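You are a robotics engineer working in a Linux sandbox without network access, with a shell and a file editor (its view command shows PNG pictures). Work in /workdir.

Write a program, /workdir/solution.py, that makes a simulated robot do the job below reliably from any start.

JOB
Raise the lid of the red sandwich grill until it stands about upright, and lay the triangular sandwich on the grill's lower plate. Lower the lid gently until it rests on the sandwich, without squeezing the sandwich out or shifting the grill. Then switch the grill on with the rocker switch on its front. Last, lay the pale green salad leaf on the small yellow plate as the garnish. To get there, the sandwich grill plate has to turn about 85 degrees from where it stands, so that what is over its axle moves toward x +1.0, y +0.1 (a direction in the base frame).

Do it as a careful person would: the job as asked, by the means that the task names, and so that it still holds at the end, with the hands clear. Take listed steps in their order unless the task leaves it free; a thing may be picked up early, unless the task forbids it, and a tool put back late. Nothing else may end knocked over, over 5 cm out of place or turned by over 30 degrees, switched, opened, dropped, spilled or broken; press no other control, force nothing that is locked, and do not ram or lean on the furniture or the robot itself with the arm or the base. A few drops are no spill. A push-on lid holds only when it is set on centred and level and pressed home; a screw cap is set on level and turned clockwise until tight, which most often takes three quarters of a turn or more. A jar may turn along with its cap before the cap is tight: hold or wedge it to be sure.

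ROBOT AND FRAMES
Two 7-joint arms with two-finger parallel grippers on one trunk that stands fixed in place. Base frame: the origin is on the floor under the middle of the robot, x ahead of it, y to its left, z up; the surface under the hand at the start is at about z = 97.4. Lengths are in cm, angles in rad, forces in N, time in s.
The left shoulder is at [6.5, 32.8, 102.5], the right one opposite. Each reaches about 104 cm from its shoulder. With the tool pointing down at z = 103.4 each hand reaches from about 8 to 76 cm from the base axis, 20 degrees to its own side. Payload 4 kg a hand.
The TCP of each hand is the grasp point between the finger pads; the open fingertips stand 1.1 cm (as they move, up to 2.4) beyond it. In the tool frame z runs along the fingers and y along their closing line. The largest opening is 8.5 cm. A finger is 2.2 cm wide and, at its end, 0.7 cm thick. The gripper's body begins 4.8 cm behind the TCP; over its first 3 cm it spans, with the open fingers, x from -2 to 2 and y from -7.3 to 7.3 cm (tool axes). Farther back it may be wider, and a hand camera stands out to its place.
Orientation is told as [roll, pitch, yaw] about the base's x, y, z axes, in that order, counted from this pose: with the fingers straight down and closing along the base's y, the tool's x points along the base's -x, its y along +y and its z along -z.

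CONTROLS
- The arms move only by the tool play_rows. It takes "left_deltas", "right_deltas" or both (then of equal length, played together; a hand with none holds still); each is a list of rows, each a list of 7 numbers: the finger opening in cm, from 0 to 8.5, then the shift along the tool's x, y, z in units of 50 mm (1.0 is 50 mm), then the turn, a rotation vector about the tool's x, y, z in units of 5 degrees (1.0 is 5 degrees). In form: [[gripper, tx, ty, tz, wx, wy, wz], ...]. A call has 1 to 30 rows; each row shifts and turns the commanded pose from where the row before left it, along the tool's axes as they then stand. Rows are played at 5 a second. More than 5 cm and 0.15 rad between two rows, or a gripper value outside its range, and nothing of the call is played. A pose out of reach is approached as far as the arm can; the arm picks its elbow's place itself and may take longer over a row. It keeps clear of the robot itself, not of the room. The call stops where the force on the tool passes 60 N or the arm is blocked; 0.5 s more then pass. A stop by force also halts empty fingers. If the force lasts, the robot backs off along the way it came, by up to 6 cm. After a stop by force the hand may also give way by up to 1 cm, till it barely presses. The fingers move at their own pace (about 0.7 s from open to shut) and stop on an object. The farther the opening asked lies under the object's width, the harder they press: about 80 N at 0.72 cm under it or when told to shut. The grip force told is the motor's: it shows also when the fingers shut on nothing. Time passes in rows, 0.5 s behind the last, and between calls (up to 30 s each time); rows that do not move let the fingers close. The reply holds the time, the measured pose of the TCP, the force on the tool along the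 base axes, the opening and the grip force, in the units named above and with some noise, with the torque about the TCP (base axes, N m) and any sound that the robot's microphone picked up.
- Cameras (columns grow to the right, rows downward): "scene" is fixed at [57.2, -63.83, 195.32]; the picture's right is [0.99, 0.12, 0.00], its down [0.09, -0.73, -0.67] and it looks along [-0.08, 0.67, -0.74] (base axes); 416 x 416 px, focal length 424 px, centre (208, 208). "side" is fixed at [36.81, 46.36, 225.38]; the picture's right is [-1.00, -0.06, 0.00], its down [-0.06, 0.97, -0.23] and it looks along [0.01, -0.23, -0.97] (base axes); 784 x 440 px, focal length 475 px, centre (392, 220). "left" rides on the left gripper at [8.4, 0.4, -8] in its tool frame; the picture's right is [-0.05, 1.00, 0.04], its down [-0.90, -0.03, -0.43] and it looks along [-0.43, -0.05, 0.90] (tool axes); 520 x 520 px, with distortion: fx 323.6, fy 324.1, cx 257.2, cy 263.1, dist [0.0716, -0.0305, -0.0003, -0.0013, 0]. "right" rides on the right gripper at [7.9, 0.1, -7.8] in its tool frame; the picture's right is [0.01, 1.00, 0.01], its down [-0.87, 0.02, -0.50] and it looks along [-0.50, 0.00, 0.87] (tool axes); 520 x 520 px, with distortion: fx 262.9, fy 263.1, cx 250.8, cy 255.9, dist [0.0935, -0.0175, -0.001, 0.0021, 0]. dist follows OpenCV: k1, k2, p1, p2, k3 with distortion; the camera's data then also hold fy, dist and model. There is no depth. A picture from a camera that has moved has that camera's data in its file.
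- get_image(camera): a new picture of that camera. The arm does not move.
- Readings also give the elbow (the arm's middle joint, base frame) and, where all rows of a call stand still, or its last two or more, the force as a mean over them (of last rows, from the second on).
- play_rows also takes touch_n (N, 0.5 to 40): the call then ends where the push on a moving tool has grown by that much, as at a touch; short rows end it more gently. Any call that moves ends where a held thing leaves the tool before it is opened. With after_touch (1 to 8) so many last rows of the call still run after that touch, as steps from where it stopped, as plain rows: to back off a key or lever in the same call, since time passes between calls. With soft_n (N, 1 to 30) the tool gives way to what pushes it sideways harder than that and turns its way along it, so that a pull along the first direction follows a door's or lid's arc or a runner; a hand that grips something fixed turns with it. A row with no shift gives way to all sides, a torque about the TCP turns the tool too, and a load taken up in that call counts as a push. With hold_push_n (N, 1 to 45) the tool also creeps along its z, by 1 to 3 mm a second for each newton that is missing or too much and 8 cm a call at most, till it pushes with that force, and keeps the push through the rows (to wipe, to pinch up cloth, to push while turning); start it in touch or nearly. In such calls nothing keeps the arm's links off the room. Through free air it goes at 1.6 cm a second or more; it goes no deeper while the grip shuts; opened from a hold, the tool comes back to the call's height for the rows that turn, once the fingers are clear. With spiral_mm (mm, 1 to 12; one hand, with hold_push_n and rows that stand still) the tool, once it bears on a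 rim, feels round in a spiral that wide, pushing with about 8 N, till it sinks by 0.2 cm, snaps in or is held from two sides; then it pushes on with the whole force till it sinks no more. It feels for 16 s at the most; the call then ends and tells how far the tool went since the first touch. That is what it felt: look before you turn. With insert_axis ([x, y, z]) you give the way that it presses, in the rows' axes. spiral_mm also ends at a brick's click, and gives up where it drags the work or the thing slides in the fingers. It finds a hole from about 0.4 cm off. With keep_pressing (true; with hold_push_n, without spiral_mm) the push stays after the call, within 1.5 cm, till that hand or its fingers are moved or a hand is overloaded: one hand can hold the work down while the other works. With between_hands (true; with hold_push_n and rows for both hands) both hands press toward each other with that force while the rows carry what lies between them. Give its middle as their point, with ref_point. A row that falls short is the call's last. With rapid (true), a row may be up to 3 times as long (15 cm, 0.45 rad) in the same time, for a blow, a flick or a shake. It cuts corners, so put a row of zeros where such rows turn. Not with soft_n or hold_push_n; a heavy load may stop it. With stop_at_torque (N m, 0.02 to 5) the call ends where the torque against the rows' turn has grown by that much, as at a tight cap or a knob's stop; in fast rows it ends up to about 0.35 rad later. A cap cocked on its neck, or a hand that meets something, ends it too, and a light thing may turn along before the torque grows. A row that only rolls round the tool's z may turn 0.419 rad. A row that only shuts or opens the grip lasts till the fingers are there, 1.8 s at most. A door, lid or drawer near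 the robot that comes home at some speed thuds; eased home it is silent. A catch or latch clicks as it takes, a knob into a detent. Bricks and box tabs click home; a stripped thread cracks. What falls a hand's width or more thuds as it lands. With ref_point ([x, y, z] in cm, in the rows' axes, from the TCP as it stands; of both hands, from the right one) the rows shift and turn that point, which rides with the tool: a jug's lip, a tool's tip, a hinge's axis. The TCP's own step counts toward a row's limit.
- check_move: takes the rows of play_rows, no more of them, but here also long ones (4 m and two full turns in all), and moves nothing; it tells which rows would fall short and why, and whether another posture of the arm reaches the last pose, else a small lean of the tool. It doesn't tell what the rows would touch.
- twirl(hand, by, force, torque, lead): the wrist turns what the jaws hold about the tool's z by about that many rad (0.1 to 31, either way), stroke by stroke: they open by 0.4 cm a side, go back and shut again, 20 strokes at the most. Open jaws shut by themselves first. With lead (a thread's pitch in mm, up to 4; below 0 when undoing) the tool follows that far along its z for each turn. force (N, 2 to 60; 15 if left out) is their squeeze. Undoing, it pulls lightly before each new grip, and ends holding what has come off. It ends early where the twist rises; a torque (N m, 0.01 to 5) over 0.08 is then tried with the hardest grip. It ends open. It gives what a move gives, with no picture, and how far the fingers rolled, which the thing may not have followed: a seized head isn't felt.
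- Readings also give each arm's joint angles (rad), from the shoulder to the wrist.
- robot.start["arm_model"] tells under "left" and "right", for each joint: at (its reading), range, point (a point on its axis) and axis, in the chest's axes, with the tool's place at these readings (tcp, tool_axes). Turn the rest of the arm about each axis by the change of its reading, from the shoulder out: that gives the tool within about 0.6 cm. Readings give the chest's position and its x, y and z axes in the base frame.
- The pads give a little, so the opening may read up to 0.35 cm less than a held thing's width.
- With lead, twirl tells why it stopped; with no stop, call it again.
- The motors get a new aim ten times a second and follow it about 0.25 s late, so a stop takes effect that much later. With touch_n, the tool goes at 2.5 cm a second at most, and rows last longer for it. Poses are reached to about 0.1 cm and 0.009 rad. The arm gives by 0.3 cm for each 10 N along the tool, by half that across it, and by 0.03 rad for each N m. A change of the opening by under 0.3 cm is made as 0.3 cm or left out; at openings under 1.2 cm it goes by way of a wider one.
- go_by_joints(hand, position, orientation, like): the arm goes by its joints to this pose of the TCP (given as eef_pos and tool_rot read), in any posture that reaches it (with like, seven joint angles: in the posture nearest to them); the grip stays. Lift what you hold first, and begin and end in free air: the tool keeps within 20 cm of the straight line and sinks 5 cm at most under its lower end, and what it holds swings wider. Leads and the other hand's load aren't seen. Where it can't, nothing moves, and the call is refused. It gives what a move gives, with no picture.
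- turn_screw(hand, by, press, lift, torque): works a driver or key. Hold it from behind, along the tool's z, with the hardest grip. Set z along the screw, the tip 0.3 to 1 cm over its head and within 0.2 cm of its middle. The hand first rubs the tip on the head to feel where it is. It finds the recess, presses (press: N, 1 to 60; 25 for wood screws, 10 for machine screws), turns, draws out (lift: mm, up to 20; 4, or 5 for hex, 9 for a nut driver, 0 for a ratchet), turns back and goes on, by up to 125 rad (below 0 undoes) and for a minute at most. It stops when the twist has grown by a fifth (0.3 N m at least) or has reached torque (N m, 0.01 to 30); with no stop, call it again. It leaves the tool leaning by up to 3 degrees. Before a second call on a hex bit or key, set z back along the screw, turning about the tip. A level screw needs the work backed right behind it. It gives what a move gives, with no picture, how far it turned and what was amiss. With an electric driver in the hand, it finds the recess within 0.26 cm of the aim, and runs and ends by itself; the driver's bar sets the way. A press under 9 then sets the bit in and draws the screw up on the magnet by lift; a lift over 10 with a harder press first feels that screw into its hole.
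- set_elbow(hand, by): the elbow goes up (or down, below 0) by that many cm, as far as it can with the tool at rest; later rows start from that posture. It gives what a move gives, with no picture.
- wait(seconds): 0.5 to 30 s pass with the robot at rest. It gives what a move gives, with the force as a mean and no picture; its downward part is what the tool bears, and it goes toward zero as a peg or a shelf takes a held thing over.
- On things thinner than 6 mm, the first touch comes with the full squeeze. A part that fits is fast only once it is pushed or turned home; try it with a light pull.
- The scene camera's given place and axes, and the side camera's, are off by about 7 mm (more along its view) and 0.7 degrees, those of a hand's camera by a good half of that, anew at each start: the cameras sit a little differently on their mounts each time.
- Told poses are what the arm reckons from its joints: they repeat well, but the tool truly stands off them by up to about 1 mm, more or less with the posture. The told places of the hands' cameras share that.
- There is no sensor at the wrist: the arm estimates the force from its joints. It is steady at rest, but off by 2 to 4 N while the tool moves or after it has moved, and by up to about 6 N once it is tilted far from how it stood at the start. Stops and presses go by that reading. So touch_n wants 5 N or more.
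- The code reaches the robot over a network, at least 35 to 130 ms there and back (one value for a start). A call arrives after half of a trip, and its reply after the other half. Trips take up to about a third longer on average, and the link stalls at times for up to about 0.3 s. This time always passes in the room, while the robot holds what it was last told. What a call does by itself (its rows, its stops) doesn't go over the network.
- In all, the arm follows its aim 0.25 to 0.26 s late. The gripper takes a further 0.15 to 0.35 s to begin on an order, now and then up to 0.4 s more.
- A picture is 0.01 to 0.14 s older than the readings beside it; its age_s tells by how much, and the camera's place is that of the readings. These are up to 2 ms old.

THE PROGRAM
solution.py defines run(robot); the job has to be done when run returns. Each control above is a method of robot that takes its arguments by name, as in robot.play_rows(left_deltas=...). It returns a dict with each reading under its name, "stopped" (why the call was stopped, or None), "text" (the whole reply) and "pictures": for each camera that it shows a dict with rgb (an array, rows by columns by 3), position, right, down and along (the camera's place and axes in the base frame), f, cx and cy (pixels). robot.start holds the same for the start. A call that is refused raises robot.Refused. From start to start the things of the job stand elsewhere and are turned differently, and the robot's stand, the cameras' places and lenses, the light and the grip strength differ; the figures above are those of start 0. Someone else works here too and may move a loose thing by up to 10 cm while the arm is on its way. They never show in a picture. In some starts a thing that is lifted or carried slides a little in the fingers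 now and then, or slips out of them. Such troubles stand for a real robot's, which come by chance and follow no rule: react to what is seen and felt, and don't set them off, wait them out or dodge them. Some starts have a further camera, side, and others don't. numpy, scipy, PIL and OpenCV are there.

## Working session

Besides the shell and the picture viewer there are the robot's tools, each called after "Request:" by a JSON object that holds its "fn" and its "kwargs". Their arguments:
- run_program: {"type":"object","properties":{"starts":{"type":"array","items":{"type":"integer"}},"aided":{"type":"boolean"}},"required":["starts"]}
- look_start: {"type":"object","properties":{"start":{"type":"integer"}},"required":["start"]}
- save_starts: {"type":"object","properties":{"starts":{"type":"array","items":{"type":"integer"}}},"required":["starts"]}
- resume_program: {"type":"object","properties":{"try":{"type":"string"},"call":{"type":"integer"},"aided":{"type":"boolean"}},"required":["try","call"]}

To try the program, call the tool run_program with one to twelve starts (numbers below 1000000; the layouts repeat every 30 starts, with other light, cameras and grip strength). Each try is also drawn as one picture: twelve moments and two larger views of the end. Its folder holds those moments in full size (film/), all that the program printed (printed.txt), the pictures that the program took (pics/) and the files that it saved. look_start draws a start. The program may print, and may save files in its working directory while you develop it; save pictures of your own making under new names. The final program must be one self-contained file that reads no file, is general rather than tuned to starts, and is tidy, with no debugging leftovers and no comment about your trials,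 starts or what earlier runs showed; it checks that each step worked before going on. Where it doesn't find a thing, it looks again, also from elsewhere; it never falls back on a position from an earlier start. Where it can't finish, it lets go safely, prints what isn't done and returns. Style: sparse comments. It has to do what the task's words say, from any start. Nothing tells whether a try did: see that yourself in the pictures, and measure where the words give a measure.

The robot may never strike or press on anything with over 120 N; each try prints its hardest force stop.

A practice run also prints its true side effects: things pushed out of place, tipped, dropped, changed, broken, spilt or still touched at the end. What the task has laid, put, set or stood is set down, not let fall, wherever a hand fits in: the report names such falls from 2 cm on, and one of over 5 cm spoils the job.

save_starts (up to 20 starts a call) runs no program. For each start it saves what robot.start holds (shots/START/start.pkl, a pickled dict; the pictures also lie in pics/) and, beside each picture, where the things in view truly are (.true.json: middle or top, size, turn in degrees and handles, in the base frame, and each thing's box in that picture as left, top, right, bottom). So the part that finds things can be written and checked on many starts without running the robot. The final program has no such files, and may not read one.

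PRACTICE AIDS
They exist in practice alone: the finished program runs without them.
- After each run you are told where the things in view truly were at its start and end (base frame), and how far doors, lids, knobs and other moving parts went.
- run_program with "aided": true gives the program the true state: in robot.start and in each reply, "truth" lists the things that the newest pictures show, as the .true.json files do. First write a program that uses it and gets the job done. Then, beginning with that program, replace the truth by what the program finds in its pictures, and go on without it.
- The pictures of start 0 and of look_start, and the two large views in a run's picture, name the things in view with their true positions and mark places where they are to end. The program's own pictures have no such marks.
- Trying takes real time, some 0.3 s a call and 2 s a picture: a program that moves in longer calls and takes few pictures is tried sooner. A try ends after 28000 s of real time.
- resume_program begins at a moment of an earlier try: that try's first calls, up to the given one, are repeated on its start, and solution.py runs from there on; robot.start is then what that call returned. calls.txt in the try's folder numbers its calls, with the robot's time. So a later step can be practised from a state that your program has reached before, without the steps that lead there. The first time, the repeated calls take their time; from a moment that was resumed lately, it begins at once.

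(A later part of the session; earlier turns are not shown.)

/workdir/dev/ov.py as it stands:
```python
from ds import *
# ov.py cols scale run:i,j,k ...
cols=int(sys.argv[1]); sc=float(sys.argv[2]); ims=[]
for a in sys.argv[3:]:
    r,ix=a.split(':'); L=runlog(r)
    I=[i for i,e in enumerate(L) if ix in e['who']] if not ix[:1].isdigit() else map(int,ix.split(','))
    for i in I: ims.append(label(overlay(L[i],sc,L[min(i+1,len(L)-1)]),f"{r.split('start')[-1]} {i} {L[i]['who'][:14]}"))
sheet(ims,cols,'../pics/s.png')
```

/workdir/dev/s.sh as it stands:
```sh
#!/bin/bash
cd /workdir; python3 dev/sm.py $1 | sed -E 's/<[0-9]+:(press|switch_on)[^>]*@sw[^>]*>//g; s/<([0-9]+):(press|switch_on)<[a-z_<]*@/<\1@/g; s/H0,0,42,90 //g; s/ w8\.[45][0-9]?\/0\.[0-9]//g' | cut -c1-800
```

Request:
{"fn": "run_program", "kwargs": {"starts": [84,71,72,73,74,75,76,77], "aided": true}}

```text
start 84: the program ran to its end; ended at 274 s after 151 calls; force stops 0; side effects: none; picture: runs/034_start84/film.png
truly, at the start (base frame, cm): sandwich grill plate middle [63.0, 3.9, 104.5], turned to -0.0 degrees (shut 0.0, open 100.0); sandwich middle [42.8, 29.2, 97.2], turned 86.0 degrees; sandwich grill switch middle [50.1, -6.0, 97.8], turned to -7.0 degrees (shut -7.0, open 7.0); endive leaf middle [44.2, -1.9, 95.6], turned -164.0 degrees; used plate middle [34.9, -26.9, 95.9], turned -85.0 degrees; rice cooker heat dial middle [47.3, -33.6, 100.3], turned to 210.0 degrees (shut 210.0, open 0.0); rice cup middle [37.8, -44.5, 99.3], turned -110.0 degrees; toaster oven temperature dial middle [56.5, 37.7, 114.7], turned to 0.0 degrees (shut 0.0, open 270.0); toaster oven timer dial middle [56.5, 37.7, 104.5], turned to 0.0 degrees (shut 0.0, open 270.0); rice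 cooker lid middle [60.6, -35.1, 117.0], turned -97.0 degrees; rice cooker middle [60.6, -35.1, 104.7], turned -97.0 degrees; popping corn cup middle [40.4, -59.2, 99.3], turned -133.0 degrees; toaster oven door middle [60.6, 60.0, 109.7], turned to -0.0 degrees (shut 0.0, open 88.0); can cupboard drawer middle [50.0, 22.5, 80.0], slid to 0.0 (shut 0.0, open 42.0); bread roll middle [49.0, 68.0, 97.3]; sandwich grill middle [65.4, 3.7, 98.4], turned -97.0 degrees
truly, at the end (base frame, cm): sandwich grill plate middle [63.9, 3.8, 107.6], turned to 12.7 degrees (shut 0.0, open 100.0); sandwich middle [63.4, 2.8, 102.9]; sandwich grill switch middle [50.1, -5.9, 97.7], turned to 7.0 degrees (shut -7.0, open 7.0); endive leaf middle [34.9, -27.4, 96.4], turned -175.0 degrees; used plate middle [34.9, -26.9, 95.9], turned -85.0 degrees; toaster oven temperature dial middle [56.5, 37.7, 114.7], turned to 0.0 degrees (shut 0.0, open 270.0); rice cooker heat dial middle [47.3, -33.6, 100.3], turned to 210.0 degrees (shut 210.0, open 0.0); rice cooker lid middle [60.6, -35.1, 117.0], turned -97.0 degrees; toaster oven timer dial middle [56.5, 37.7, 104.5], turned to 0.0 degrees (shut 0.0, open 270.0); rice cup middle [37.8, -44.5, 99.3], turned -110.0 degrees; rice cooker middle [60.6, -35.1, 104.7], turned -97.0 degrees; popping corn cup middle [40.4, -59.2, 99.3], turned -133.0 degrees; toaster oven door middle [60.6, 60.0, 109.7], turned to -0.0 degrees (shut 0.0, open 88.0); can cupboard drawer middle [50.0, 22.5, 80.0], slid to 0.0 (shut 0.0, open 42.0); sandwich grill middle [65.5, 3.6, 98.4], turned -97.0 degrees
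truly, parts that move: sandwich grill plate turns from 0 (shut) to 100 (open) degrees: -0 at the start, -0 to 100 on the way, 12.7 at the end; sandwich grill switch turns from -7 (shut) to 7 (open) degrees: -7 at the start, -7 to 7 on the way, 7 at the end; rice cooker heat dial turns from 210 (shut) to 0 (open) degrees: 210 at the start, 210 to 210 on the way, 210 at the end; toaster oven temperature dial turns from 0 (shut) to 270 (open) degrees: 0 at the start, 0 to 0 on the way, 0 at the end; toaster oven timer dial turns from 0 (shut) to 270 (open) degrees: 0 at the start, 0 to 0 on the way, 0 at the end; toaster oven door turns from 0 (shut) to 88 (open) degrees: -0 at the start, -0 to -0 on the way, -0 at the end; can cupboard drawer slides from 0 (shut) to 420 (open) mm: 0 at the start, 0 to 0 on the way, 0 at the end

start 71: the program ran to its end; ended at 237 s after 132 calls; force stops 0; side effects: none; picture: runs/034_start71/film.png
truly, at the start (base frame, cm): sandwich grill plate middle [64.2, 15.8, 106.3], turned to -0.0 degrees (shut 0.0, open 100.0); sandwich middle [31.6, 32.0, 98.9], turned 11.0 degrees; sandwich grill switch middle [53.6, 2.9, 99.5], turned to -7.0 degrees (shut -7.0, open 7.0); endive leaf middle [31.6, -0.7, 97.2], turned -11.0 degrees; used plate middle [43.4, -16.9, 97.6], turned -76.0 degrees; rice cup middle [50.8, -39.1, 101.0], turned -82.0 degrees; toaster oven temperature dial middle [50.0, 47.9, 116.8], turned to 0.0 degrees (shut 0.0, open 270.0); toaster oven timer dial middle [50.0, 47.9, 106.4], turned to 0.0 degrees (shut 0.0, open 270.0); rice cooker heat dial middle [57.1, -25.3, 102.0], turned to 210.0 degrees (shut 210.0, open 0.0); can cupboard drawer middle [47.0, 31.3, 81.3], slid to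 0.0 (shut 0.0, open 43.0); popping corn cup middle [59.8, -54.5, 101.0], turned -39.0 degrees; rice cooker lid middle [70.7, -23.8, 119.2], turned -84.0 degrees; rice cooker middle [70.7, -23.8, 106.6], turned -84.0 degrees; sandwich grill middle [66.6, 16.0, 100.1], turned -84.0 degrees; bread roll middle [34.7, 69.7, 99.0]; toaster oven door middle [49.0, 71.2, 111.7], turned to -0.0 degrees (shut 0.0, open 88.0)
truly, at the end (base frame, cm): sandwich grill plate middle [65.0, 15.8, 109.4], turned to 12.2 degrees (shut 0.0, open 100.0); sandwich middle [62.5, 16.6, 104.8]; sandwich grill switch middle [53.6, 2.9, 99.4], turned to 7.0 degrees (shut -7.0, open 7.0); endive leaf middle [43.4, -16.5, 98.0], turned -10.0 degrees; used plate middle [43.4, -16.9, 97.6], turned -76.0 degrees; toaster oven temperature dial middle [50.0, 47.9, 116.8], turned to 0.0 degrees (shut 0.0, open 270.0); rice cup middle [50.8, -39.1, 101.0], turned -82.0 degrees; toaster oven timer dial middle [50.0, 47.9, 106.4], turned to 0.0 degrees (shut 0.0, open 270.0); rice cooker heat dial middle [57.1, -25.3, 102.0], turned to 210.0 degrees (shut 210.0, open 0.0); rice cooker lid middle [70.7, -23.8, 119.2], turned -84.0 degrees; rice cooker middle [70.7, -23.8, 106.6], turned -84.0 degrees; sandwich grill middle [66.6, 16.0, 100.1], turned -84.0 degrees; popping corn cup middle [59.8, -54.5, 101.0], turned -39.0 degrees; can cupboard drawer middle [47.0, 31.3, 81.3], slid to 0.0 (shut 0.0, open 43.0); toaster oven door middle [49.0, 71.2, 111.7], turned to -0.0 degrees (shut 0.0, open 88.0)
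truly, parts that move: sandwich grill plate turns from 0 (shut) to 100 (open) degrees: -0 at the start, -0 to 100 on the way, 12.2 at the end; sandwich grill switch turns from -7 (shut) to 7 (open) degrees: -7 at the start, -7 to 7 on the way, 7 at the end; toaster oven temperature dial turns from 0 (shut) to 270 (open) degrees: 0 at the start, 0 to 0 on the way, 0 at the end; toaster oven timer dial turns from 0 (shut) to 270 (open) degrees: 0 at the start, 0 to 0 on the way, 0 at the end; rice cooker heat dial turns from 210 (shut) to 0 (open) degrees: 210 at the start, 210 to 210 on the way, 210 at the end; can cupboard drawer slides from 0 (shut) to 430 (open) mm: 0 at the start, 0 to 0 on the way, 0 at the end; toaster oven door turns from 0 (shut) to 88 (open) degrees: -0 at the start, -0 to -0 on the way, -0 at the end

start 72: the program ran to its end; ended at 235 s after 131 calls; force stops 0; side effects: none; picture: runs/034_start72/film.png
truly, at the start (base frame, cm): sandwich grill plate middle [64.6, 18.7, 97.4], turned to -0.0 degrees (shut 0.0, open 100.0); sandwich middle [44.6, 38.6, 90.5], turned 99.0 degrees; sandwich grill switch middle [54.2, 7.4, 91.0], turned to -7.0 degrees (shut -7.0, open 7.0); endive leaf middle [39.5, 16.4, 89.0], turned 154.0 degrees; used plate middle [42.5, -18.0, 89.3], turned -75.0 degrees; rice cup middle [44.9, -35.9, 92.5], turned -118.0 degrees; toaster oven temperature dial middle [53.0, 49.0, 107.0], turned to 0.0 degrees (shut 0.0, open 270.0); toaster oven timer dial middle [53.0, 49.0, 97.4], turned to 0.0 degrees (shut 0.0, open 270.0); popping corn cup middle [54.3, -36.2, 92.5], turned -92.0 degrees; rice cooker heat dial middle [56.1, -18.8, 93.4], turned to 210.0 degrees (shut 210.0,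 open 0.0); rice cooker lid middle [68.7, -18.0, 109.2], turned -87.0 degrees; sandwich grill middle [66.8, 18.9, 91.6], turned -87.0 degrees; popcorn bowl middle [57.8, -59.2, 92.4], turned -35.0 degrees; rice cooker middle [68.7, -18.0, 97.6], turned -87.0 degrees; can cupboard drawer middle [49.4, 33.9, 74.3], slid to 0.0 (shut 0.0, open 39.6); toaster oven door middle [53.1, 70.5, 102.3], turned to -0.0 degrees (shut 0.0, open 88.0)
truly, at the end (base frame, cm): sandwich grill plate middle [65.3, 18.8, 100.2], turned to 11.9 degrees (shut 0.0, open 100.0); sandwich middle [63.9, 19.8, 95.9]; sandwich grill switch middle [54.2, 7.4, 91.0], turned to 7.0 degrees (shut -7.0, open 7.0); endive leaf middle [42.3, -18.5, 89.7], turned -174.0 degrees; used plate middle [42.5, -18.0, 89.3], turned -75.0 degrees; toaster oven temperature dial middle [53.0, 49.0, 107.0], turned to 0.0 degrees (shut 0.0, open 270.0); rice cup middle [44.9, -35.9, 92.5], turned -118.0 degrees; toaster oven timer dial middle [53.0, 49.0, 97.4], turned to 0.0 degrees (shut 0.0, open 270.0); popping corn cup middle [54.3, -36.2, 92.5], turned -92.0 degrees; rice cooker heat dial middle [56.1, -18.8, 93.4], turned to 210.0 degrees (shut 210.0, open 0.0); rice cooker lid middle [68.7, -18.0, 109.2], turned -87.0 degrees; rice cooker middle [68.7, -18.0, 97.6], turned -87.0 degrees; sandwich grill middle [66.8, 18.9, 91.6], turned -87.0 degrees
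truly, parts that move: sandwich grill plate turns from 0 (shut) to 100 (open) degrees: -0 at the start, -0 to 100 on the way, 11.9 at the end; sandwich grill switch turns from -7 (shut) to 7 (open) degrees: -7 at the start, -7 to 7 on the way, 7 at the end; toaster oven temperature dial turns from 0 (shut) to 270 (open) degrees: 0 at the start, 0 to 0 on the way, 0 at the end; toaster oven timer dial turns from 0 (shut) to 270 (open) degrees: 0 at the start, 0 to 0 on the way, 0 at the end; rice cooker heat dial turns from 210 (shut) to 0 (open) degrees: 210 at the start, 210 to 210 on the way, 210 at the end; can cupboard drawer slides from 0 (shut) to 396 (open) mm: 0 at the start, 0 to 0 on the way, 0 at the end; toaster oven door turns from 0 (shut) to 88 (open) degrees: -0 at the start, -0 to -0 on the way, -0 at the end; pan cupboard drawer slides from 0 (shut) to 396 (open) mm: 0 at the start, 0 to 0 on the way, 0 at the end

start 73: the program ran to its end; ended at 235 s after 131 calls; force stops 0; side effects: none; picture: runs/034_start73/film.png
truly, at the start (base frame, cm): sandwich grill plate middle [67.5, 5.8, 103.9], turned to -0.0 degrees (shut 0.0, open 100.0); sandwich middle [45.6, 12.7, 96.7], turned 67.0 degrees; sandwich grill switch middle [55.2, -5.0, 97.2], turned to -7.0 degrees (shut -7.0, open 7.0); endive leaf middle [40.3, -1.6, 95.0], turned -87.0 degrees; used plate middle [43.8, -25.0, 95.3], turned 13.0 degrees; rice cup middle [37.3, -44.7, 98.7], turned -33.0 degrees; rice cooker heat dial middle [54.3, -32.9, 99.7], turned to 210.0 degrees (shut 210.0, open 0.0); toaster oven timer dial middle [58.6, 39.2, 104.0], turned to 0.0 degrees (shut 0.0, open 270.0); rice cooker lid middle [67.8, -33.5, 116.6], turned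 -93.0 degrees; rice cooker middle [67.8, -33.5, 104.2], turned -93.0 degrees; popping corn cup middle [49.4, -60.0, 98.7], turned -146.0 degrees; bread roll middle [50.5, 60.8, 96.8]; toaster oven door middle [61.1, 61.9, 109.2], turned to -0.0 degrees (shut 0.0, open 88.0); can cupboard drawer middle [53.2, 23.6, 79.3], slid to 0.0 (shut 0.0, open 42.2)
truly, at the end (base frame, cm): sandwich grill plate middle [68.3, 5.8, 107.1], turned to 12.6 degrees (shut 0.0, open 100.0); sandwich middle [67.5, 4.7, 102.4]; sandwich grill switch middle [55.2, -5.0, 97.2], turned to 7.0 degrees (shut -7.0, open 7.0); endive leaf middle [43.8, -24.7, 95.8], turned 23.0 degrees; used plate middle [43.8, -25.0, 95.3], turned 13.0 degrees; rice cooker heat dial middle [54.3, -32.9, 99.7], turned to 210.0 degrees (shut 210.0, open 0.0); rice cup middle [37.3, -44.7, 98.7], turned -33.0 degrees; toaster oven timer dial middle [58.6, 39.2, 104.0], turned to 0.0 degrees (shut 0.0, open 270.0); rice cooker lid middle [67.8, -33.5, 116.6], turned -93.0 degrees; rice cooker middle [67.8, -33.5, 104.2], turned -93.0 degrees; popping corn cup middle [49.4, -60.0, 98.7], turned -146.0 degrees
truly, parts that move: sandwich grill plate turns from 0 (shut) to 100 (open) degrees: -0 at the start, -0 to 100 on the way, 12.6 at the end; sandwich grill switch turns from -7 (shut) to 7 (open) degrees: -7 at the start, -7 to 7 on the way, 7 at the end; rice cooker heat dial turns from 210 (shut) to 0 (open) degrees: 210 at the start, 210 to 210 on the way, 210 at the end; toaster oven timer dial turns from 0 (shut) to 270 (open) degrees: 0 at the start, 0 to 0 on the way, 0 at the end; toaster oven door turns from 0 (shut) to 88 (open) degrees: -0 at the start, -0 to -0 on the way, -0 at the end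; can cupboard drawer slides from 0 (shut) to 422 (open) mm: 0 at the start, 0 to 0 on the way, 0 at the end; toaster oven temperature dial turns from 0 (shut) to 270 (open) degrees: 0 at the start, 0 to 0 on the way, 0 at the end

start 74: the program ran to its end; ended at 406 s after 278 calls; force stops 0; side effects: none; picture: runs/034_start74/film.png
truly, at the start (base frame, cm): sandwich grill plate middle [62.3, 7.4, 105.0], turned to -0.0 degrees (shut 0.0, open 100.0); sandwich middle [44.4, 33.7, 97.7], turned -109.0 degrees; sandwich grill switch middle [50.4, -3.9, 98.3], turned to -7.0 degrees (shut -7.0, open 7.0); endive leaf middle [33.6, 12.3, 96.0], turned -52.0 degrees; used plate middle [38.3, -23.4, 96.3], turned -179.0 degrees; toaster oven temperature dial middle [52.1, 40.5, 115.3], turned to 0.0 degrees (shut 0.0, open 270.0); toaster oven timer dial middle [52.1, 40.5, 105.1], turned to 0.0 degrees (shut 0.0, open 270.0); rice cooker heat dial middle [50.6, -31.9, 100.8], turned to 210.0 degrees (shut 210.0, open 0.0); rice cup middle [33.1, -44.6, 99.8], turned -80.0 degrees; rice cooker lid middle [64.1, -32.0, 117.7], turned -90.0 degrees; rice cooker middle [64.1, -32.0, 105.2], turned -90.0 degrees; popping corn cup middle [45.3, -58.0, 99.8], turned -113.0 degrees; toaster oven door middle [53.7, 63.2, 110.2], turned to -0.0 degrees (shut 0.0, open 88.0); can cupboard drawer middle [47.3, 24.6, 80.4], slid to 0.0 (shut 0.0, open 42.2); bread roll middle [42.7, 65.4, 97.8]; sandwich grill middle [64.7, 7.4, 98.9], turned -90.0 degrees
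truly, at the end (base frame, cm): sandwich grill plate middle [63.0, 7.4, 108.0], turned to 12.0 degrees (shut 0.0, open 100.0); sandwich middle [60.6, 8.1, 103.5]; sandwich grill switch middle [50.4, -3.9, 98.2], turned to 7.0 degrees (shut -7.0, open 7.0); endive leaf middle [38.2, -23.3, 96.7], turned 57.0 degrees; used plate middle [38.3, -23.4, 96.3], turned -179.0 degrees; toaster oven temperature dial middle [52.1, 40.5, 115.3], turned to 0.0 degrees (shut 0.0, open 270.0); toaster oven timer dial middle [52.1, 40.5, 105.1], turned to 0.0 degrees (shut 0.0, open 270.0); rice cooker heat dial middle [50.6, -31.9, 100.8], turned to 210.0 degrees (shut 210.0, open 0.0); rice cooker lid middle [64.1, -32.0, 117.7], turned -90.0 degrees; rice cup middle [33.1, -44.6, 99.8], turned -80.0 degrees; rice cooker middle [64.1, -32.0, 105.2], turned -90.0 degrees; popping corn cup middle [45.3, -58.0, 99.8], turned -113.0 degrees; toaster oven door middle [53.7, 63.2, 110.2], turned to -0.0 degrees (shut 0.0, open 88.0); sandwich grill middle [64.7, 7.4, 98.9], turned -90.0 degrees; can cupboard drawer middle [47.3, 24.6, 80.4], slid to 0.0 (shut 0.0, open 42.2); bread roll middle [42.8, 65.4, 98.2], turned -49.0 degrees
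truly, parts that move: sandwich grill plate turns from 0 (shut) to 100 (open) degrees: -0 at the start, -0 to 100 on the way, 12 at the end; sandwich grill switch turns from -7 (shut) to 7 (open) degrees: -7 at the start, -7 to 7 on the way, 7 at the end; toaster oven temperature dial turns from 0 (shut) to 270 (open) degrees: 0 at the start, 0 to 0 on the way, 0 at the end; toaster oven timer dial turns from 0 (shut) to 270 (open) degrees: 0 at the start, 0 to 0 on the way, 0 at the end; rice cooker heat dial turns from 210 (shut) to 0 (open) degrees: 210 at the start, 210 to 210 on the way, 210 at the end; toaster oven door turns from 0 (shut) to 88 (open) degrees: -0 at the start, -0 to -0 on the way, -0 at the end; can cupboard drawer slides from 0 (shut) to 422 (open) mm: 0 at the start, 0 to 0 on the way, 0 at the end

start 75: the program ran to its end; ended at 315 s after 173 calls; force stops 0; side effects: leaf on the floor; leaf was dropped, not set down; picture: runs/034_start75/film.png
truly, at the start (base frame, cm): sandwich grill plate middle [62.7, 12.7, 97.0], turned to -0.0 degrees (shut 0.0, open 100.0); sandwich middle [34.1, 38.8, 90.3], turned -106.0 degrees; endive leaf middle [32.1, 0.7, 88.8], turned 1.0 degrees; used plate middle [45.2, -17.0, 89.1], turned -151.0 degrees; toaster oven temperature dial middle [49.6, 41.8, 106.5], turned to 0.0 degrees (shut 0.0, open 270.0); toaster oven timer dial middle [49.6, 41.8, 97.1], turned to 0.0 degrees (shut 0.0, open 270.0); rice cup middle [51.8, -40.2, 92.2], turned -94.0 degrees; rice cooker heat dial middle [56.6, -24.6, 93.1], turned to 210.0 degrees (shut 210.0, open 0.0); toaster oven door middle [48.4, 62.9, 101.9], turned to -0.0 degrees (shut 0.0, open 88.0); rice cooker lid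 middle [69.0, -23.1, 108.7], turned -83.0 degrees; bread roll middle [38.7, 59.0, 90.4]; popping corn cup middle [61.6, -45.9, 92.2], turned -132.0 degrees; rice cooker middle [69.0, -23.1, 97.2], turned -83.0 degrees; sandwich grill middle [64.9, 13.0, 91.4], turned -83.0 degrees; can cupboard drawer middle [47.0, 26.7, 74.3], slid to 0.0 (shut 0.0, open 39.0); popcorn bowl middle [60.4, -63.4, 92.0], turned -112.0 degrees
truly, at the end (base frame, cm): sandwich grill plate middle [63.5, 12.8, 99.8], turned to 11.9 degrees (shut 0.0, open 100.0); sandwich middle [62.8, 11.4, 95.5]; sandwich grill switch middle [53.3, 1.0, 90.8], turned to 7.0 degrees (shut -7.0, open 7.0); endive leaf middle [29.8, -0.8, 1.5], turned 52.0 degrees; used plate middle [45.2, -17.0, 89.1], turned -151.0 degrees; toaster oven temperature dial middle [49.6, 41.8, 106.5], turned to 0.0 degrees (shut 0.0, open 270.0); toaster oven timer dial middle [49.6, 41.8, 97.1], turned to 0.0 degrees (shut 0.0, open 270.0); rice cooker heat dial middle [56.6, -24.6, 93.1], turned to 210.0 degrees (shut 210.0, open 0.0); rice cup middle [51.8, -40.2, 92.2], turned -94.0 degrees; rice cooker lid middle [69.0, -23.1, 108.7], turned -83.0 degrees; toaster oven door middle [48.4, 62.9, 101.9], turned to -0.0 degrees (shut 0.0, open 88.0); rice cooker middle [69.0, -23.1, 97.2], turned -83.0 degrees; popping corn cup middle [61.6, -45.9, 92.2], turned -132.0 degrees; bread roll middle [38.8, 58.9, 90.7], turned -70.0 degrees; sandwich grill middle [65.0, 13.0, 91.4], turned -83.0 degrees
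truly, parts that move: sandwich grill plate turns from 0 (shut) to 100 (open) degrees: -0 at the start, -0 to 100 on the way, 11.9 at the end; toaster oven temperature dial turns from 0 (shut) to 270 (open) degrees: 0 at the start, 0 to 0 on the way, 0 at the end; toaster oven timer dial turns from 0 (shut) to 270 (open) degrees: 0 at the start, 0 to 0 on the way, 0 at the end; rice cooker heat dial turns from 210 (shut) to 0 (open) degrees: 210 at the start, 210 to 210 on the way, 210 at the end; toaster oven door turns from 0 (shut) to 88 (open) degrees: -0 at the start, -0 to -0 on the way, -0 at the end; can cupboard drawer slides from 0 (shut) to 390 (open) mm: 0 at the start, 0 to 0 on the way, 0 at the end; sandwich grill switch turns from -7 (shut) to 7 (open) degrees: -7 at the start, -7 to 7 on the way, 7 at the end
Stopped: the leaf was not found. Not done: laying the leaf on the plate.

start 76: the program ran to its end; ended at 222 s after 133 calls; force stops 0; side effects: none; picture: runs/034_start76/film.png
truly, at the start (base frame, cm): sandwich grill plate middle [62.0, 9.1, 106.8], turned to -0.0 degrees (shut 0.0, open 100.0); sandwich middle [38.3, 38.2, 99.3], turned 176.0 degrees; sandwich grill switch middle [50.5, -3.2, 99.9], turned to -7.0 degrees (shut -7.0, open 7.0); endive leaf middle [36.7, -0.5, 97.6], turned -34.0 degrees; used plate middle [35.6, -20.3, 98.0], turned 2.0 degrees; toaster oven temperature dial middle [49.7, 42.4, 117.4], turned to 0.0 degrees (shut 0.0, open 270.0); toaster oven timer dial middle [49.7, 42.4, 106.9], turned to 0.0 degrees (shut 0.0, open 270.0); rice cooker heat dial middle [52.4, -31.8, 102.5], turned to 210.0 degrees (shut 210.0, open 0.0); rice cup middle [35.1, -49.5, 101.5], turned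 -74.0 degrees; rice cooker lid middle [66.2, -31.1, 119.8], turned -87.0 degrees; rice cooker middle [66.2, -31.1, 107.0], turned -87.0 degrees; popping corn cup middle [48.1, -60.8, 101.5], turned -68.0 degrees; bread roll middle [34.5, 62.9, 99.4]; can cupboard drawer middle [45.6, 25.9, 81.6], slid to 0.0 (shut 0.0, open 43.3); toaster oven door middle [50.0, 65.8, 112.2], turned to -0.0 degrees (shut 0.0, open 88.0); sandwich grill middle [64.5, 9.3, 100.5], turned -87.0 degrees
truly, at the end (base frame, cm): sandwich grill plate middle [61.5, 9.0, 110.1], turned to 12.9 degrees (shut 0.0, open 100.0); sandwich middle [60.3, 10.4, 105.2]; sandwich grill switch middle [48.1, -2.2, 99.9], turned to 7.0 degrees (shut -7.0, open 7.0); endive leaf middle [35.7, -19.8, 98.4], turned 2.0 degrees; used plate middle [35.5, -20.5, 98.0], turned 1.0 degrees; toaster oven temperature dial middle [49.7, 42.4, 117.4], turned to 0.0 degrees (shut 0.0, open 270.0); toaster oven timer dial middle [49.7, 42.4, 106.9], turned to 0.0 degrees (shut 0.0, open 270.0); rice cooker heat dial middle [52.4, -31.8, 102.5], turned to 210.0 degrees (shut 210.0, open 0.0); rice cooker lid middle [66.2, -31.1, 119.8], turned -87.0 degrees; rice cup middle [35.1, -49.5, 101.5], turned -74.0 degrees; rice cooker middle [66.2, -31.1, 107.0], turned -87.0 degrees; popping corn cup middle [48.1, -60.8, 101.5], turned -68.0 degrees; sandwich grill middle [63.1, 9.0, 100.5], turned -92.0 degrees; toaster oven door middle [50.0, 65.8, 112.2], turned to -0.0 degrees (shut 0.0, open 88.0); bread roll middle [34.5, 62.8, 99.8], turned -110.0 degrees; can cupboard drawer middle [45.6, 25.9, 81.6], slid to 0.0 (shut 0.0, open 43.3)
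truly, parts that move: sandwich grill plate turns from 0 (shut) to 100 (open) degrees: -0 at the start, -0 to 100 on the way, 12.9 at the end; sandwich grill switch turns from -7 (shut) to 7 (open) degrees: -7 at the start, -7 to 7 on the way, 7 at the end; toaster oven temperature dial turns from 0 (shut) to 270 (open) degrees: 0 at the start, 0 to 0 on the way, 0 at the end; toaster oven timer dial turns from 0 (shut) to 270 (open) degrees: 0 at the start, 0 to 0 on the way, 0 at the end; rice cooker heat dial turns from 210 (shut) to 0 (open) degrees: 210 at the start, 210 to 210 on the way, 210 at the end; can cupboard drawer slides from 0 (shut) to 433 (open) mm: 0 at the start, 0 to 0 on the way, 0 at the end; toaster oven door turns from 0 (shut) to 88 (open) degrees: -0 at the start, -0 to -0 on the way, -0 at the end

start 77: the program ran to its end; ended at 338 s after 196 calls; force stops 0; side effects: none; picture: runs/034_start77/film.png
truly, at the start (base frame, cm): sandwich grill plate middle [62.2, 14.6, 96.2], turned to -0.0 degrees (shut 0.0, open 100.0); sandwich middle [36.5, 45.6, 89.5], turned -20.0 degrees; sandwich grill switch middle [52.2, 3.1, 90.0], turned to -7.0 degrees (shut -7.0, open 7.0); endive leaf middle [44.1, 9.2, 87.9], turned 28.0 degrees; used plate middle [42.4, -15.1, 88.2], turned 84.0 degrees; toaster oven temperature dial middle [49.8, 44.2, 105.8], turned to 0.0 degrees (shut 0.0, open 270.0); toaster oven timer dial middle [49.8, 44.2, 96.3], turned to 0.0 degrees (shut 0.0, open 270.0); rice cup middle [46.9, -39.9, 91.4], turned -61.0 degrees; rice cooker heat dial middle [54.9, -22.8, 92.3], turned to 210.0 degrees (shut 210.0, open 0.0); rice cooker lid middle [67.4, -21.6, 108.0], turned -85.0 degrees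; popping corn cup middle [62.1, -45.0, 91.4], turned -45.0 degrees; toaster oven door middle [49.3, 65.4, 101.1], turned to -0.0 degrees (shut 0.0, open 88.0); bread roll middle [32.7, 61.9, 89.6]; rice cooker middle [67.4, -21.6, 96.4], turned -85.0 degrees; sandwich grill middle [64.4, 14.8, 90.5], turned -85.0 degrees; can cupboard drawer middle [46.8, 29.1, 73.4], slid to 0.0 (shut 0.0, open 39.2)
truly, at the end (base frame, cm): sandwich grill plate middle [62.9, 14.6, 99.0], turned to 12.1 degrees (shut 0.0, open 100.0); sandwich middle [62.2, 13.1, 94.7]; sandwich grill switch middle [52.2, 3.1, 89.9], turned to 7.0 degrees (shut -7.0, open 7.0); endive leaf middle [43.2, -15.5, 88.7], turned 38.0 degrees; used plate middle [42.5, -15.1, 88.2], turned 84.0 degrees; toaster oven temperature dial middle [49.8, 44.2, 105.8], turned to 0.0 degrees (shut 0.0, open 270.0); toaster oven timer dial middle [49.8, 44.2, 96.3], turned to 0.0 degrees (shut 0.0, open 270.0); rice cup middle [46.9, -39.9, 91.4], turned -61.0 degrees; rice cooker lid middle [67.4, -21.6, 108.0], turned -85.0 degrees; rice cooker heat dial middle [54.9, -22.8, 92.3], turned to 210.0 degrees (shut 210.0, open 0.0); rice cooker middle [67.4, -21.6, 96.4], turned -85.0 degrees; popping corn cup middle [62.1, -45.0, 91.4], turned -45.0 degrees; toaster oven door middle [49.3, 65.4, 101.1], turned to -0.0 degrees (shut 0.0, open 88.0); sandwich grill middle [64.4, 14.8, 90.5], turned -85.0 degrees
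truly, parts that move: sandwich grill plate turns from 0 (shut) to 100 (open) degrees: -0 at the start, -0 to 100 on the way, 12.1 at the end; sandwich grill switch turns from -7 (shut) to 7 (open) degrees: -7 at the start, -7 to 7 on the way, 7 at the end; toaster oven temperature dial turns from 0 (shut) to 270 (open) degrees: 0 at the start, 0 to 0 on the way, 0 at the end; toaster oven timer dial turns from 0 (shut) to 270 (open) degrees: 0 at the start, 0 to 0 on the way, 0 at the end; rice cooker heat dial turns from 210 (shut) to 0 (open) degrees: 210 at the start, 210 to 210 on the way, 210 at the end; toaster oven door turns from 0 (shut) to 88 (open) degrees: -0 at the start, -0 to -0 on the way, -0 at the end; can cupboard drawer slides from 0 (shut) to 392 (open) mm: 0 at the start, 0 to 0 on the way, 0 at the end
```

```bash
cd /workdir && dev/s.sh 034
```

```text
034_start71 g[ 0.   -0.01  0.02] yaw0.0 k-0.0 m0.99 top97 bar0.7[0.4,1.1] J sa:t20h-169w191 w6.53/5.0 top66 bar0.7[-0.3,1.2] L54 pr:t50h66w177 PT2 L253 J le:t10h79w259 
    F ['8@50:swing<rais', '7@52:swing<rais', '7@49:swing<rais'] qmax [2.3 0.7 2.5 2.  2.  1.7 2. ] q6min 0.0
034_start72 g[-0.03 -0.07 -0.03] yaw0.1 k-0.2 m0.98 H0,0,28,90 top97 bar0.7[0.0,1.2] sa:t20h-80w100 w6.25/3.1 H0,0,28,90 top66 bar0.7[-0.6,1.4] no-pl L43 pr:t50h73w177 PT5 L227 le:t12h80w291 
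    F ['11@125:swing<let_', '8@124:swing<let_', '8@50:swing<rais'] qmax [0.8 1.  1.8 2.1 2.5 1.7 2.1] q6min 0.0
034_start73 g[-0.08 -0.1   0.04] yaw-0.1 k-0.1 m0.98 top97 bar0.7[0.5,1.1] J sa:t20h67w247 w6.64/3.3 top66 bar0.5[-0.4,0.5] L45 pr:t45h57w170 PT2 L210 le:t0h0w293 
   !212 r lift<pick<garnish<_run_cod SHORT stopped in row 2 (right hand): the held thing left the tool @lf[34.8,2.9,95.4](23.0,1)
    
    F ['9@132:swing<let_', '8@134:swing<let_', '7@51:swing<rais'] qmax [1.8 0.8 2.4 2.1 2.1 1.6 2.1] q6min 0.1
034_start74 g[ 0.08  0.09 -0.16] yaw0.1 k-0.1 m0.99 top97 bar0.4[-0.4,0.9] J sa:t30h71w251 w6.51/4.2 J top66 bar0.6[-0.6,1.1] L43 pr:t45h60w172 PT4 L198 le:t10h38w218 
   !221 r travel<carry<serve<garnish SHORT stopped in row 10 (right hand): the held thing left the tool @lf[36.1,1.1,96.2](117.0,
    NOTHELD le:t20h31w211 NOTHELD le:t20h30w210 NOTHELD le:t20h31w211 NOTHELD le:t20h29w209 NOTHELD le:t20h29w209 NOTHELD le:t20h30w210 
    F ['10@140:swing<let_', '9@138:swing<let_', '9@60:swing<rais'] qmax [2.1 0.8 2.4 2.1 2.  1.8 2.1] q6min 0.0
034_start75 no-sa g[-1.29 -0.5  -8.16] yaw-0.1 k-8.3 m0.99 top97 bar0.5[0.1,1.0] J sa:t20h-106w254 w6.16/2.7 top66 bar0.6[-0.4,1.0] no-le L32 pr:t45h47w177 PT13 L240 J no-le le:t10h99w279 
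   !233 r lift<pick<garnish<_run_cod SHORT stopped in row 2 (right hand): the held thing left the tool
    
   !238 r lift<pick<garnish<_run_cod SHORT stopped in row 3 (right hand): the held thing left the tool @lf[29.9,0.0,88.8](24.0,40
    
   !239 r lift<pick<garnish<_run_cod [31.61 heard: thud @lf[25.1,0.5,9.7](122.0,95)
    NOTHELD no-le no-le no-le no-le no-le no-le no-le no-le no-le no-le no-le no-le no-le no-le no-le 
   Stopped: the leaf was not found. Not done: laying the leaf on the plate. 
    F ['16@195:press<swit', '16@194:press<swit', '14@193:press<swit'] qmax [2.3 0.9 2.6 2.2 2.3 1.6 2. ] q6min 0.5
034_start76 no-sa g[ 0.   -0.03  0.09] yaw0.2 k0.4 m0.98 top97 bar0.7[0.7,1.5] J sa:t20h-4w176 w6.7/4.1 top66 
   !127 l grip<let_down<lower_lid<_r SHORT left hand out of reach, approached as far as the arm can: row 1 (row 1: the arm can't take that pose from this posture; short by 0
    <128:let_down<lower_lid@gr[63.4,9.0,100.5](-91.0,0)> <128:let_down<lower_lid@sandwichgrillcord[85.0,-1.5,101.3](None,None)> <139:let_down<lower_lid@gr[62.9,8.9,100.5](-92.0,0)> bar0.4[-0.8,0.4] L47 pr:t45h64w172 <181@gr[63.1,9.0,100.5](-92.0,0)> PF8 L203 le:t31h46w237 <211:grip<open_hand<set@pl[35.5,-20.5,98.0](1.0,0)> 
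    F ['15@128:let_down<l', '11@123:swing<let_', '11@199:grip<pick<'] qmax [2.2 0.7 2.4 2.2 1.8 1.6 2. ] q6min 0.1
034_start77 no-sa g[ 0.23  0.01 -0.24] yaw0.1 k-0.6 m0.9 H0,0,35,90 top97 bar0.3[-0.7,0.5] sa:t20h-20w160 w6.08/3.8 H0,0,35,90 top66 bar0.6[-0.7,0.9] L39 pr:t45h80w181 PT6 L223 J le:t41h-49w293 no-le NOTHELD le:t40h-61w299 DRAW le:t40h-60w300 no-le 
   !291 r travel<carry<serve<garnish SHORT stopped in row 9 (right hand): the held thing left the tool @lf[36.8,7.5,87.9](36.0,0)
    NOTHELD le:t10h126w306 
    F ['9@118:swing<let_', '7@47:swing<rais', '7@119:swing<let_'] qmax [1.6 1.1 2.4 2.3 2.4 1.9 2.4] q6min 0.4
034_start84 no-sa g[ 0.01 -0.19 -0.07] yaw-0.4 k0.7 m0.91 top97 bar0.7[0.7,1.7] J sa:t20h-94w86 no-sa sa:t30h75w255 w6.71/2.3 top66 bar0.3[-0.6,0.4] L51 pr:t45h58w166 DRAW pr:t45h58w166 PT17 L236 le:t20h-81w279 
   !249 r lift<pick<garnish<_run_cod SHORT stopped in row 2 (right hand): the held thing left the tool @lf[38.3,-1.5,96.3](-174.0
    
   !251 r lift<pick<garnish<_run_cod SHORT stopped in row 1 (right hand): the held thing left the tool @lf[38.2,-1.4,96.3](-177.0
    
    F ['19@223:press<swit', '17@222:press<swit', '16@221:press<swit'] qmax [2.2 0.8 2.5 2.2 2.  1.8 2.5] q6min -0.0
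```

```bash
cd /workdir && cat > dev/l.sh <<'E'
#!/bin/bash
# l.sh RUN t0 t1 [q]
awk -v a=$2 -v b=$3 '{ if ($1 ~ /^[0-9]+$/) t=$1; if (t>=a && t<=b) print }' /workdir/runs/$1/dbg.txt | grep -v " fit " | ( [ -n "$4" ] && cat || sed -E 's/q \[[^]]*\]//' ) | sed -E 's/ +/ /g; s/; the commanded pose is now the measured one//; s/(<garnish|<lower_lid)\S*//; s/stopped in row [0-9]+ \(\w+ hand\): the held thing left the tool/LEFT/' | cut -c1-330
E
chmod +x dev/l.sh; dev/l.sh 034_start75 222 241; echo; dev/l.sh 034_start74 210 246; echo;  dev/l.sh 034_start76 119 142 q
```

```text
 222 r travel<look<find [ 35.37 -1.08 110.15] e [-0. -0.03 -0.07] w4.97/0.0 F [-0.3 1. 0.6] 
 VIEW 19 look<find
* detect leaf [ 31.57 0.58 88.17 368.87 0.89]
 224 r grip<pick [ 35.35 -1.09 110.18] e [-0.02 -0.04 -0.04] w6.16/0.1 F [-0.3 1. 0.8] 
* plan_grip leaf (array([31.57, 0.58, 90.98]), 'tilt10 head99 tw279', np.float64(3.9))
 227 r travel<pick [31.73 0.11 93.95] e [ 0.07 0.05 -0.03] w6.16/0.1 F [-0.7 0.6 1.5] 
 VIEW 20 pick
* detect leaf [31.49 0.74 88.17 9.47 0.87]
 228 r pick [31.59 0.23 94.02] e [0.01 0.01 0.04] w6.16/0.1 F [1.6 0.5 1. ] 
 229 r pick [31.41 0.66 90.96] e [-0.08 -0.08 -0.02] w6.16/0.1 F [-0.2 1.9 1.3] 
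 231 r grip<pick [31.46 0.78 91.19] e [-0.03 0.04 0.21] w3.96/4.5 F [-0.4 0.3 4.5] 
 233 r lift<pick SHORT [31.42 0.75 92.17] e [0. 0. 0.] w3.68/1.6 F [0.6 1.7 2.2] LEFT
 235 r lift<pick [31.47 0.8 92. ] e [-0.02 0.06 0.12] w3.87/3.5 F [0.4 1.6 4.4] 
 237 r grip<pick [31.47 0.86 92.27] e [-0.02 0.12 0.39] w3.48/6.8 F [ 0. 0.2 11.3] @lf[31.4,0.9,89.0](10.0,0)
 238 r lift<pick SHORT [31.59 0.24 93.93] e [0. 0. 0.] w3.28/0.1 F [1.1 0.8 1. ] LEFT @lf[29.9,0.0,88.8](24.0,40)
 239 r lift<pick [31.61 0.22 94.02] e [ 0.03 -0. 0.04] w3.31/0.0 F [1.8 0. 0.8] heard: thud @lf[25.1,0.5,9.7](122.0,95)
 VIEW 21 pick @lf[25.4,0.7,9.9](128.0,90)
* holds True

 211 r travel<pick [ 33.17 12.13 101.23] e [-0. -0.03 0.02] w6.36/0.0 F [-0.1 -0.2 -1.1] 
 VIEW 19 pick
* detect leaf [ 33.57 12.31 95.42 307.91 0.91]
 212 r pick [ 33.19 11.96 101.17] e [ 0.04 -0.02 -0.04] w6.36/0.0 F [-0.8 0.3 -1.3] 
 214 r pick [33.58 12.29 98.2 ] e [ 0.01 -0.02 -0.01] w6.36/0.0 F [-0.5 -0.3 -1.2] 
 215 r grip<pick [33.56 12.32 98.43] e [-0.01 0.01 0.22] w4.11/4.2 F [ 0.8 -1. 2.2] 
 216 r lift<pick [33.57 12.31 99.09] e [-0. 0. -0.02] w3.96/0.0 F [-1.4 -0.9 -2.9] @lf[33.6,12.3,96.7](-52.0,0)
 218 r grip<pick [33.58 12.32 99.11] e [ 0.01 0.01 -0. ] w3.41/0.8 F [-1.2 -0.7 -2.7] @lf[33.7,12.3,96.4](-52.0,0)
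 219 r lift<pick [ 33.19 12.06 101.28] e [0.04 0.08 0.07] w3.41/0.8 F [-0.2 -0.5 -2.2] @lf[33.3,12.0,98.5](-52.0,0)
 VIEW 20 pick
* holds True
 221 r travel<carry<serve SHORT [ 35.67 -5.18 104.99] e [0. 0. 0.] w3.37/0.1 F [-0.6 0.4 -2.2] LEFT @lf[36.1,1.1,96.2](117.0,178)
 222 r carry<serve [ 35.71 -5.22 107.01] e [ 0.04 -0.04 0.02] w3.37/0.0 F [ 0.8 -1. -0.7] 
 VIEW 21 carry<serve
* holds True
 224 r travel<carry<serve [ 38.27 -23.41 103.03] e [-0.04 -0.08 0.03] w3.37/0.1 F [ 0.1 0. -1.9] 
 VIEW 22 carry<serve
 225 r holds<carry<serve [ 38.28 -23.34 103.02] e [-0.03 -0.01 0.02] w3.37/0.1 F [ 0.1 0.4 -1.9] 
 226 r holds<carry<serve [ 38.28 -23.34 103.03] e [-0.03 -0.01 0.03] w3.37/0.1 F [ 0.1 0.4 -1.9] 
 227 r holds<carry<serve [ 38.28 -23.34 103.03] e [-0.03 -0.01 0.03] w3.37/0.1 F [ 0.1 0.4 -1.8] 
 228 r holds<carry<serve [ 38.28 -23.34 103.03] e [-0.03 -0.01 0.03] w3.37/0.1 F [ 0. 0.4 -1.9] 
 228 r holds<carry<serve [ 38.28 -23.34 103.03] e [-0.03 -0.01 0.03] w3.37/0.1 F [ 0.1 0.4 -1.9] 
* holds False
 230 r grip<open_hand<carry<serve [ 38.28 -23.35 102.9 ] e [-0.03 -0.02 -0.1 ] w5.37/0.0 F [ 0.3 0. -1.6] 
 230 r open_hand<carry<serve<garn [ 38.01 -23.58 105.14] e [-0.01 -0.02 0.02] w5.37/0.0 F [-0.8 -0.6 -3.5] 
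 231 r grip [ 38. -23.56 105.09] e [-0.02 0. -0.03] w5.37/0.0 F [-1.1 -0.4 -3.6] 
 233 r travel<look<find [ 32.18 -24.7 117.06] e [-0.07 0.03 -0.01] w5.37/0.2 F [-0.6 -0.9 -3.9] 
 VIEW 23 look<find
* detect plate [ 38.31 -23.33 95.42 0.22 0.91]
 234 r travel<look<find [ 32.25 -24.71 120.99] e [0.02 0.03 0. ] w5.37/0.0 F [-0.5 -1.4 -2.8] 
 VIEW 24 look<find
* detect leaf [ 36.18 0.83 95.42 300.74 0.93]
 236 r grip<pick [ 32.25 -24.7 120.96] e [ 0.02 0.04 -0.03] w6.36/0.1 F [-0.5 -2.8 -2.9] 
* plan_grip leaf (array([36.18, 0.83, 98.3 ]), 'tilt20 head31 tw211', np.float64(2.3))
 240 r travel<pick [ 35.3 0.23 101.39] e [ 0.06 -0.05 0.09] w6.36/0.0 F [-1.1 -0.5 -1.5] 
 VIEW 25 pick
* detect leaf [ 36.33 1.15 95.42 297.77 0.87]
 242 r pick [ 35.27 0.62 101.36] e [-0.09 -0.02 0.06] w6.36/0.0 F [-0.2 -1.3 -2.7] 
 243 r pick [36.24 1.22 98.26] e [-0.09 0.07 -0.04] w6.36/0.1 F [ 0.5 -0.1 -1.2] 
 244 r grip<pick [36.25 1.22 98.31] e [-0.08 0.07 0.01] w3.81/0.4 F [ 0.4 -0.4 -0.9] 
 245 r lift<pick [36.3 1.25 99.25] e [-0.03 0.1 0.05] w3.76/0.1 F [ 0.2 -0.1 -3.7] 
 246 r grip<pick [36.26 1.21 99.2 ] e [-0.07 0.06 0. ] w3.37/0.1 F [-0.5 -1.4 -2.3] 

 119 l swing<let_down [ 79.78 10.09 136.35] e [ 0.07 0.01 -0.04] w2.29/24.7 F [ 6.7 -0.9 -5.3] q [ 0.5 0.5 -0.1 1.2 1.8 0.6 -0.2] @lid93.1 bar-0.1,0.4
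 120 l swing<let_down [ 76.11 9.92 136.53] e [ 0.18 0.04 -0.07] w2.29/24.7 F [ 5.9 0.8 -5. ] q [ 0.5 0.4 -0.1 1.3 1.7 0.7 -0.1] @lid86.3 bar0.0,0.2
 121 l swing<let_down [ 72.34 9.72 136.21] e [ 0.18 0.05 -0.16] w2.33/26.4 F [ 5.5 -0.9 -6.7] q [ 0.5 0.3 -0.2 1.3 1.4 0.7 0.1] @lid79.1 bar0.0,0.1
 123 l swing<let_down [ 68.76 9.53 135.36] e [ 0.28 0.06 -0.26] w2.63/53.0 F [ 7.7 -0.5 -8.3] q [ 0.5 0.3 -0.3 1.3 1.2 0.8 0.4] @lid72.0 bar0.0,-0.3
 124 l swing<let_down [ 65.37 9.36 133.99] e [ 0.4 0.08 -0.39] w2.81/78.2 F [ 7.8 -1.6 -7.2] q [ 0.4 0.2 -0.3 1.2 1. 1. 0.5] @lid65.2 bar0.0,-0.5
* swing 66.45622765332146
 127 l grip<let_down SHORT [ 65.41 9.28 133.84] e [0. 0. 0.] w2.59/2.2 F [ 2.3 -3.3 -3.3] q [ 0.5 0.2 -0.3 1.3 1. 0.9 0.5] left hand out of reach, approached as far as the arm can: row 1 (row 1: the arm can't take that pose from this posture; short by 0.0 cm and 0.07 rad) @lid64.6 bar0.2,-0.8
 128 l grip<let_down [ 65.43 9.28 133.86] e [0.02 0. 0.02] w2.59/3.0 F [ 2.6 -3.8 -4.1] q [ 0.5 0.2 -0.3 1.3 1. 0.9 0.5] bar0.2,-0.8
 128 l let_down [ 64.96 9.14 134.1 ] e [-0.07 -0.14 -0.42] w2.63/4.1 F [ 6.1 -5.5 -12.5] q [ 0.5 0.2 -0.3 1.2 1. 1. 0.5] @lid65.9 @sw[60.8,10.4,105.5](None,None) @gr[63.4,9.0,100.5](-91.0,0) @sandwichgrillcord[85.0,-1.5,101.3](None,None) bar0.2,-0.8
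 139 l let_down [ 46.15 8.26 113.46] e [-0.37 -0.01 0.59] w5.59/0.1 F [0.4 0.3 0.5] q [ 0.5 0.1 -0.4 1.8 0.8 1. 0.2] @lid12.9 @sw[60.3,10.4,105.2](None,None) @gr[62.9,8.9,100.5](-92.0,0) bar1.4,-0.8
 140 l let_down [ 45.3 8.22 113.92] e [-0.37 -0.01 0.57] w5.59/0.0 F [ 1.3 -0.1 0. ] q [ 0.5 0. -0.4 1.8 0.8 1. 0.2] bar1.1,0.1
 141 l leave_bar<let_down<lower_l [ 41.2 8. 118.3] e [-0.39 -0. 0.55] w5.59/0.0 F [ 1. -0.7 0.9] q [ 0.6 -0. -0.5 1.7 0.7 1.2 0.3] bar1.1,6.1
 142 l grip<leave_bar<let_down<lo [ 41.21 8.02 118.31] e [-0.38 0.02 0.56] w8.51/0.0 F [ 0.9 -0.8 0.9] q [ 0.6 -0. -0.5 1.7 0.7 1.2 0.3] bar1.1,6.1
```

```bash
cd /workdir/dev && python3 ov.py 4 0.7 034_start75:19,20,21 034_start74:19,20,21,24,25; cd ..; dev/l.sh 034_start76 110 118 q; sed -n '/def let_down/,/def raise_lid/p' src/f_job.py
```

```text
 111 l travel<take_bar [ 57.18 8.82 130.31] e [ 0.05 -0.03 -0.12] w4.85/0.0 F [0.7 0.4 1.4] q [ 0.4 0.2 -0.4 1.2 0.7 1.2 0.7] bar-21.7,16.7
 115 l take_bar [ 78.53 9.93 135.66] e [ 0.05 -0.09 -0.24] w4.85/0.0 F [ 1.6 -0.4 0.3] q [ 0.5 0.4 -0.1 1.3 1.8 0.6 -0.3] bar-0.0,5.5
 116 l take_bar [ 83.5 10.27 135.81] e [ 0.03 -0.02 -0.09] w4.85/0.2 F [ 2.3 -1.5 -0.7] q [ 0.4 0.5 -0.1 1.1 1.8 0.6 -0.2] bar0.1,0.5
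 118 l grip<take_bar [ 83.47 10.29 135.76] e [-0. 0. -0.14] w2.29/24.8 F [ 0.3 0. -1.5] q [ 0.4 0.5 -0.1 1.1 1.8 0.6 -0.2] bar0.1,0.5
* take_bar True
    def let_down(self, hold, end):
        """Lowers the gripped lid. Once past its balance it only lies on the lower finger, so nothing presses on it."""
        arm = self.left
        for _ in range(3):
            if self.grill[5] > 71:
                self.swing(hold, 66)
        start, bar = self.grill[5], BAR_WIDTH * self.grill[4]
        offset = arm.goal[0] - self.on_bar(hold, start)[0]
        slow = max(min(start, 48) - 20, end + 1)
        angles = np.r_[np.arange(start, slow, -2), np.arange(slow, end, -0.8), end]
        slacks = np.interp(angles, [slow, min(start, 48)], [3.4, 0.3])
        fades = np.interp(angles, [max(start - 16, slow), start], [0, 1])
        poses = [self.on_bar(hold, angle, slack) for angle, slack in zip(angles, slacks)]
        poses = [(p + fade * offset, R) for (p, R), fade in zip(poses, fades)]
        arm.grip(bar + 0.3)
        for _ in range(3):
            at = int(np.argmin([norm(p - arm.p) for p, _ in poses]))
            if arm.go(poses[at], step=1) and arm.play(poses[at:], bar + slacks[at:]):
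                break
        arm.go(self.on_bar(hold, end + 3), step=0.6)
        self.grill = np.r_[self.grill[:5], end + 3]
        self.leave_bar(hold)

    def raise_lid(self):
```

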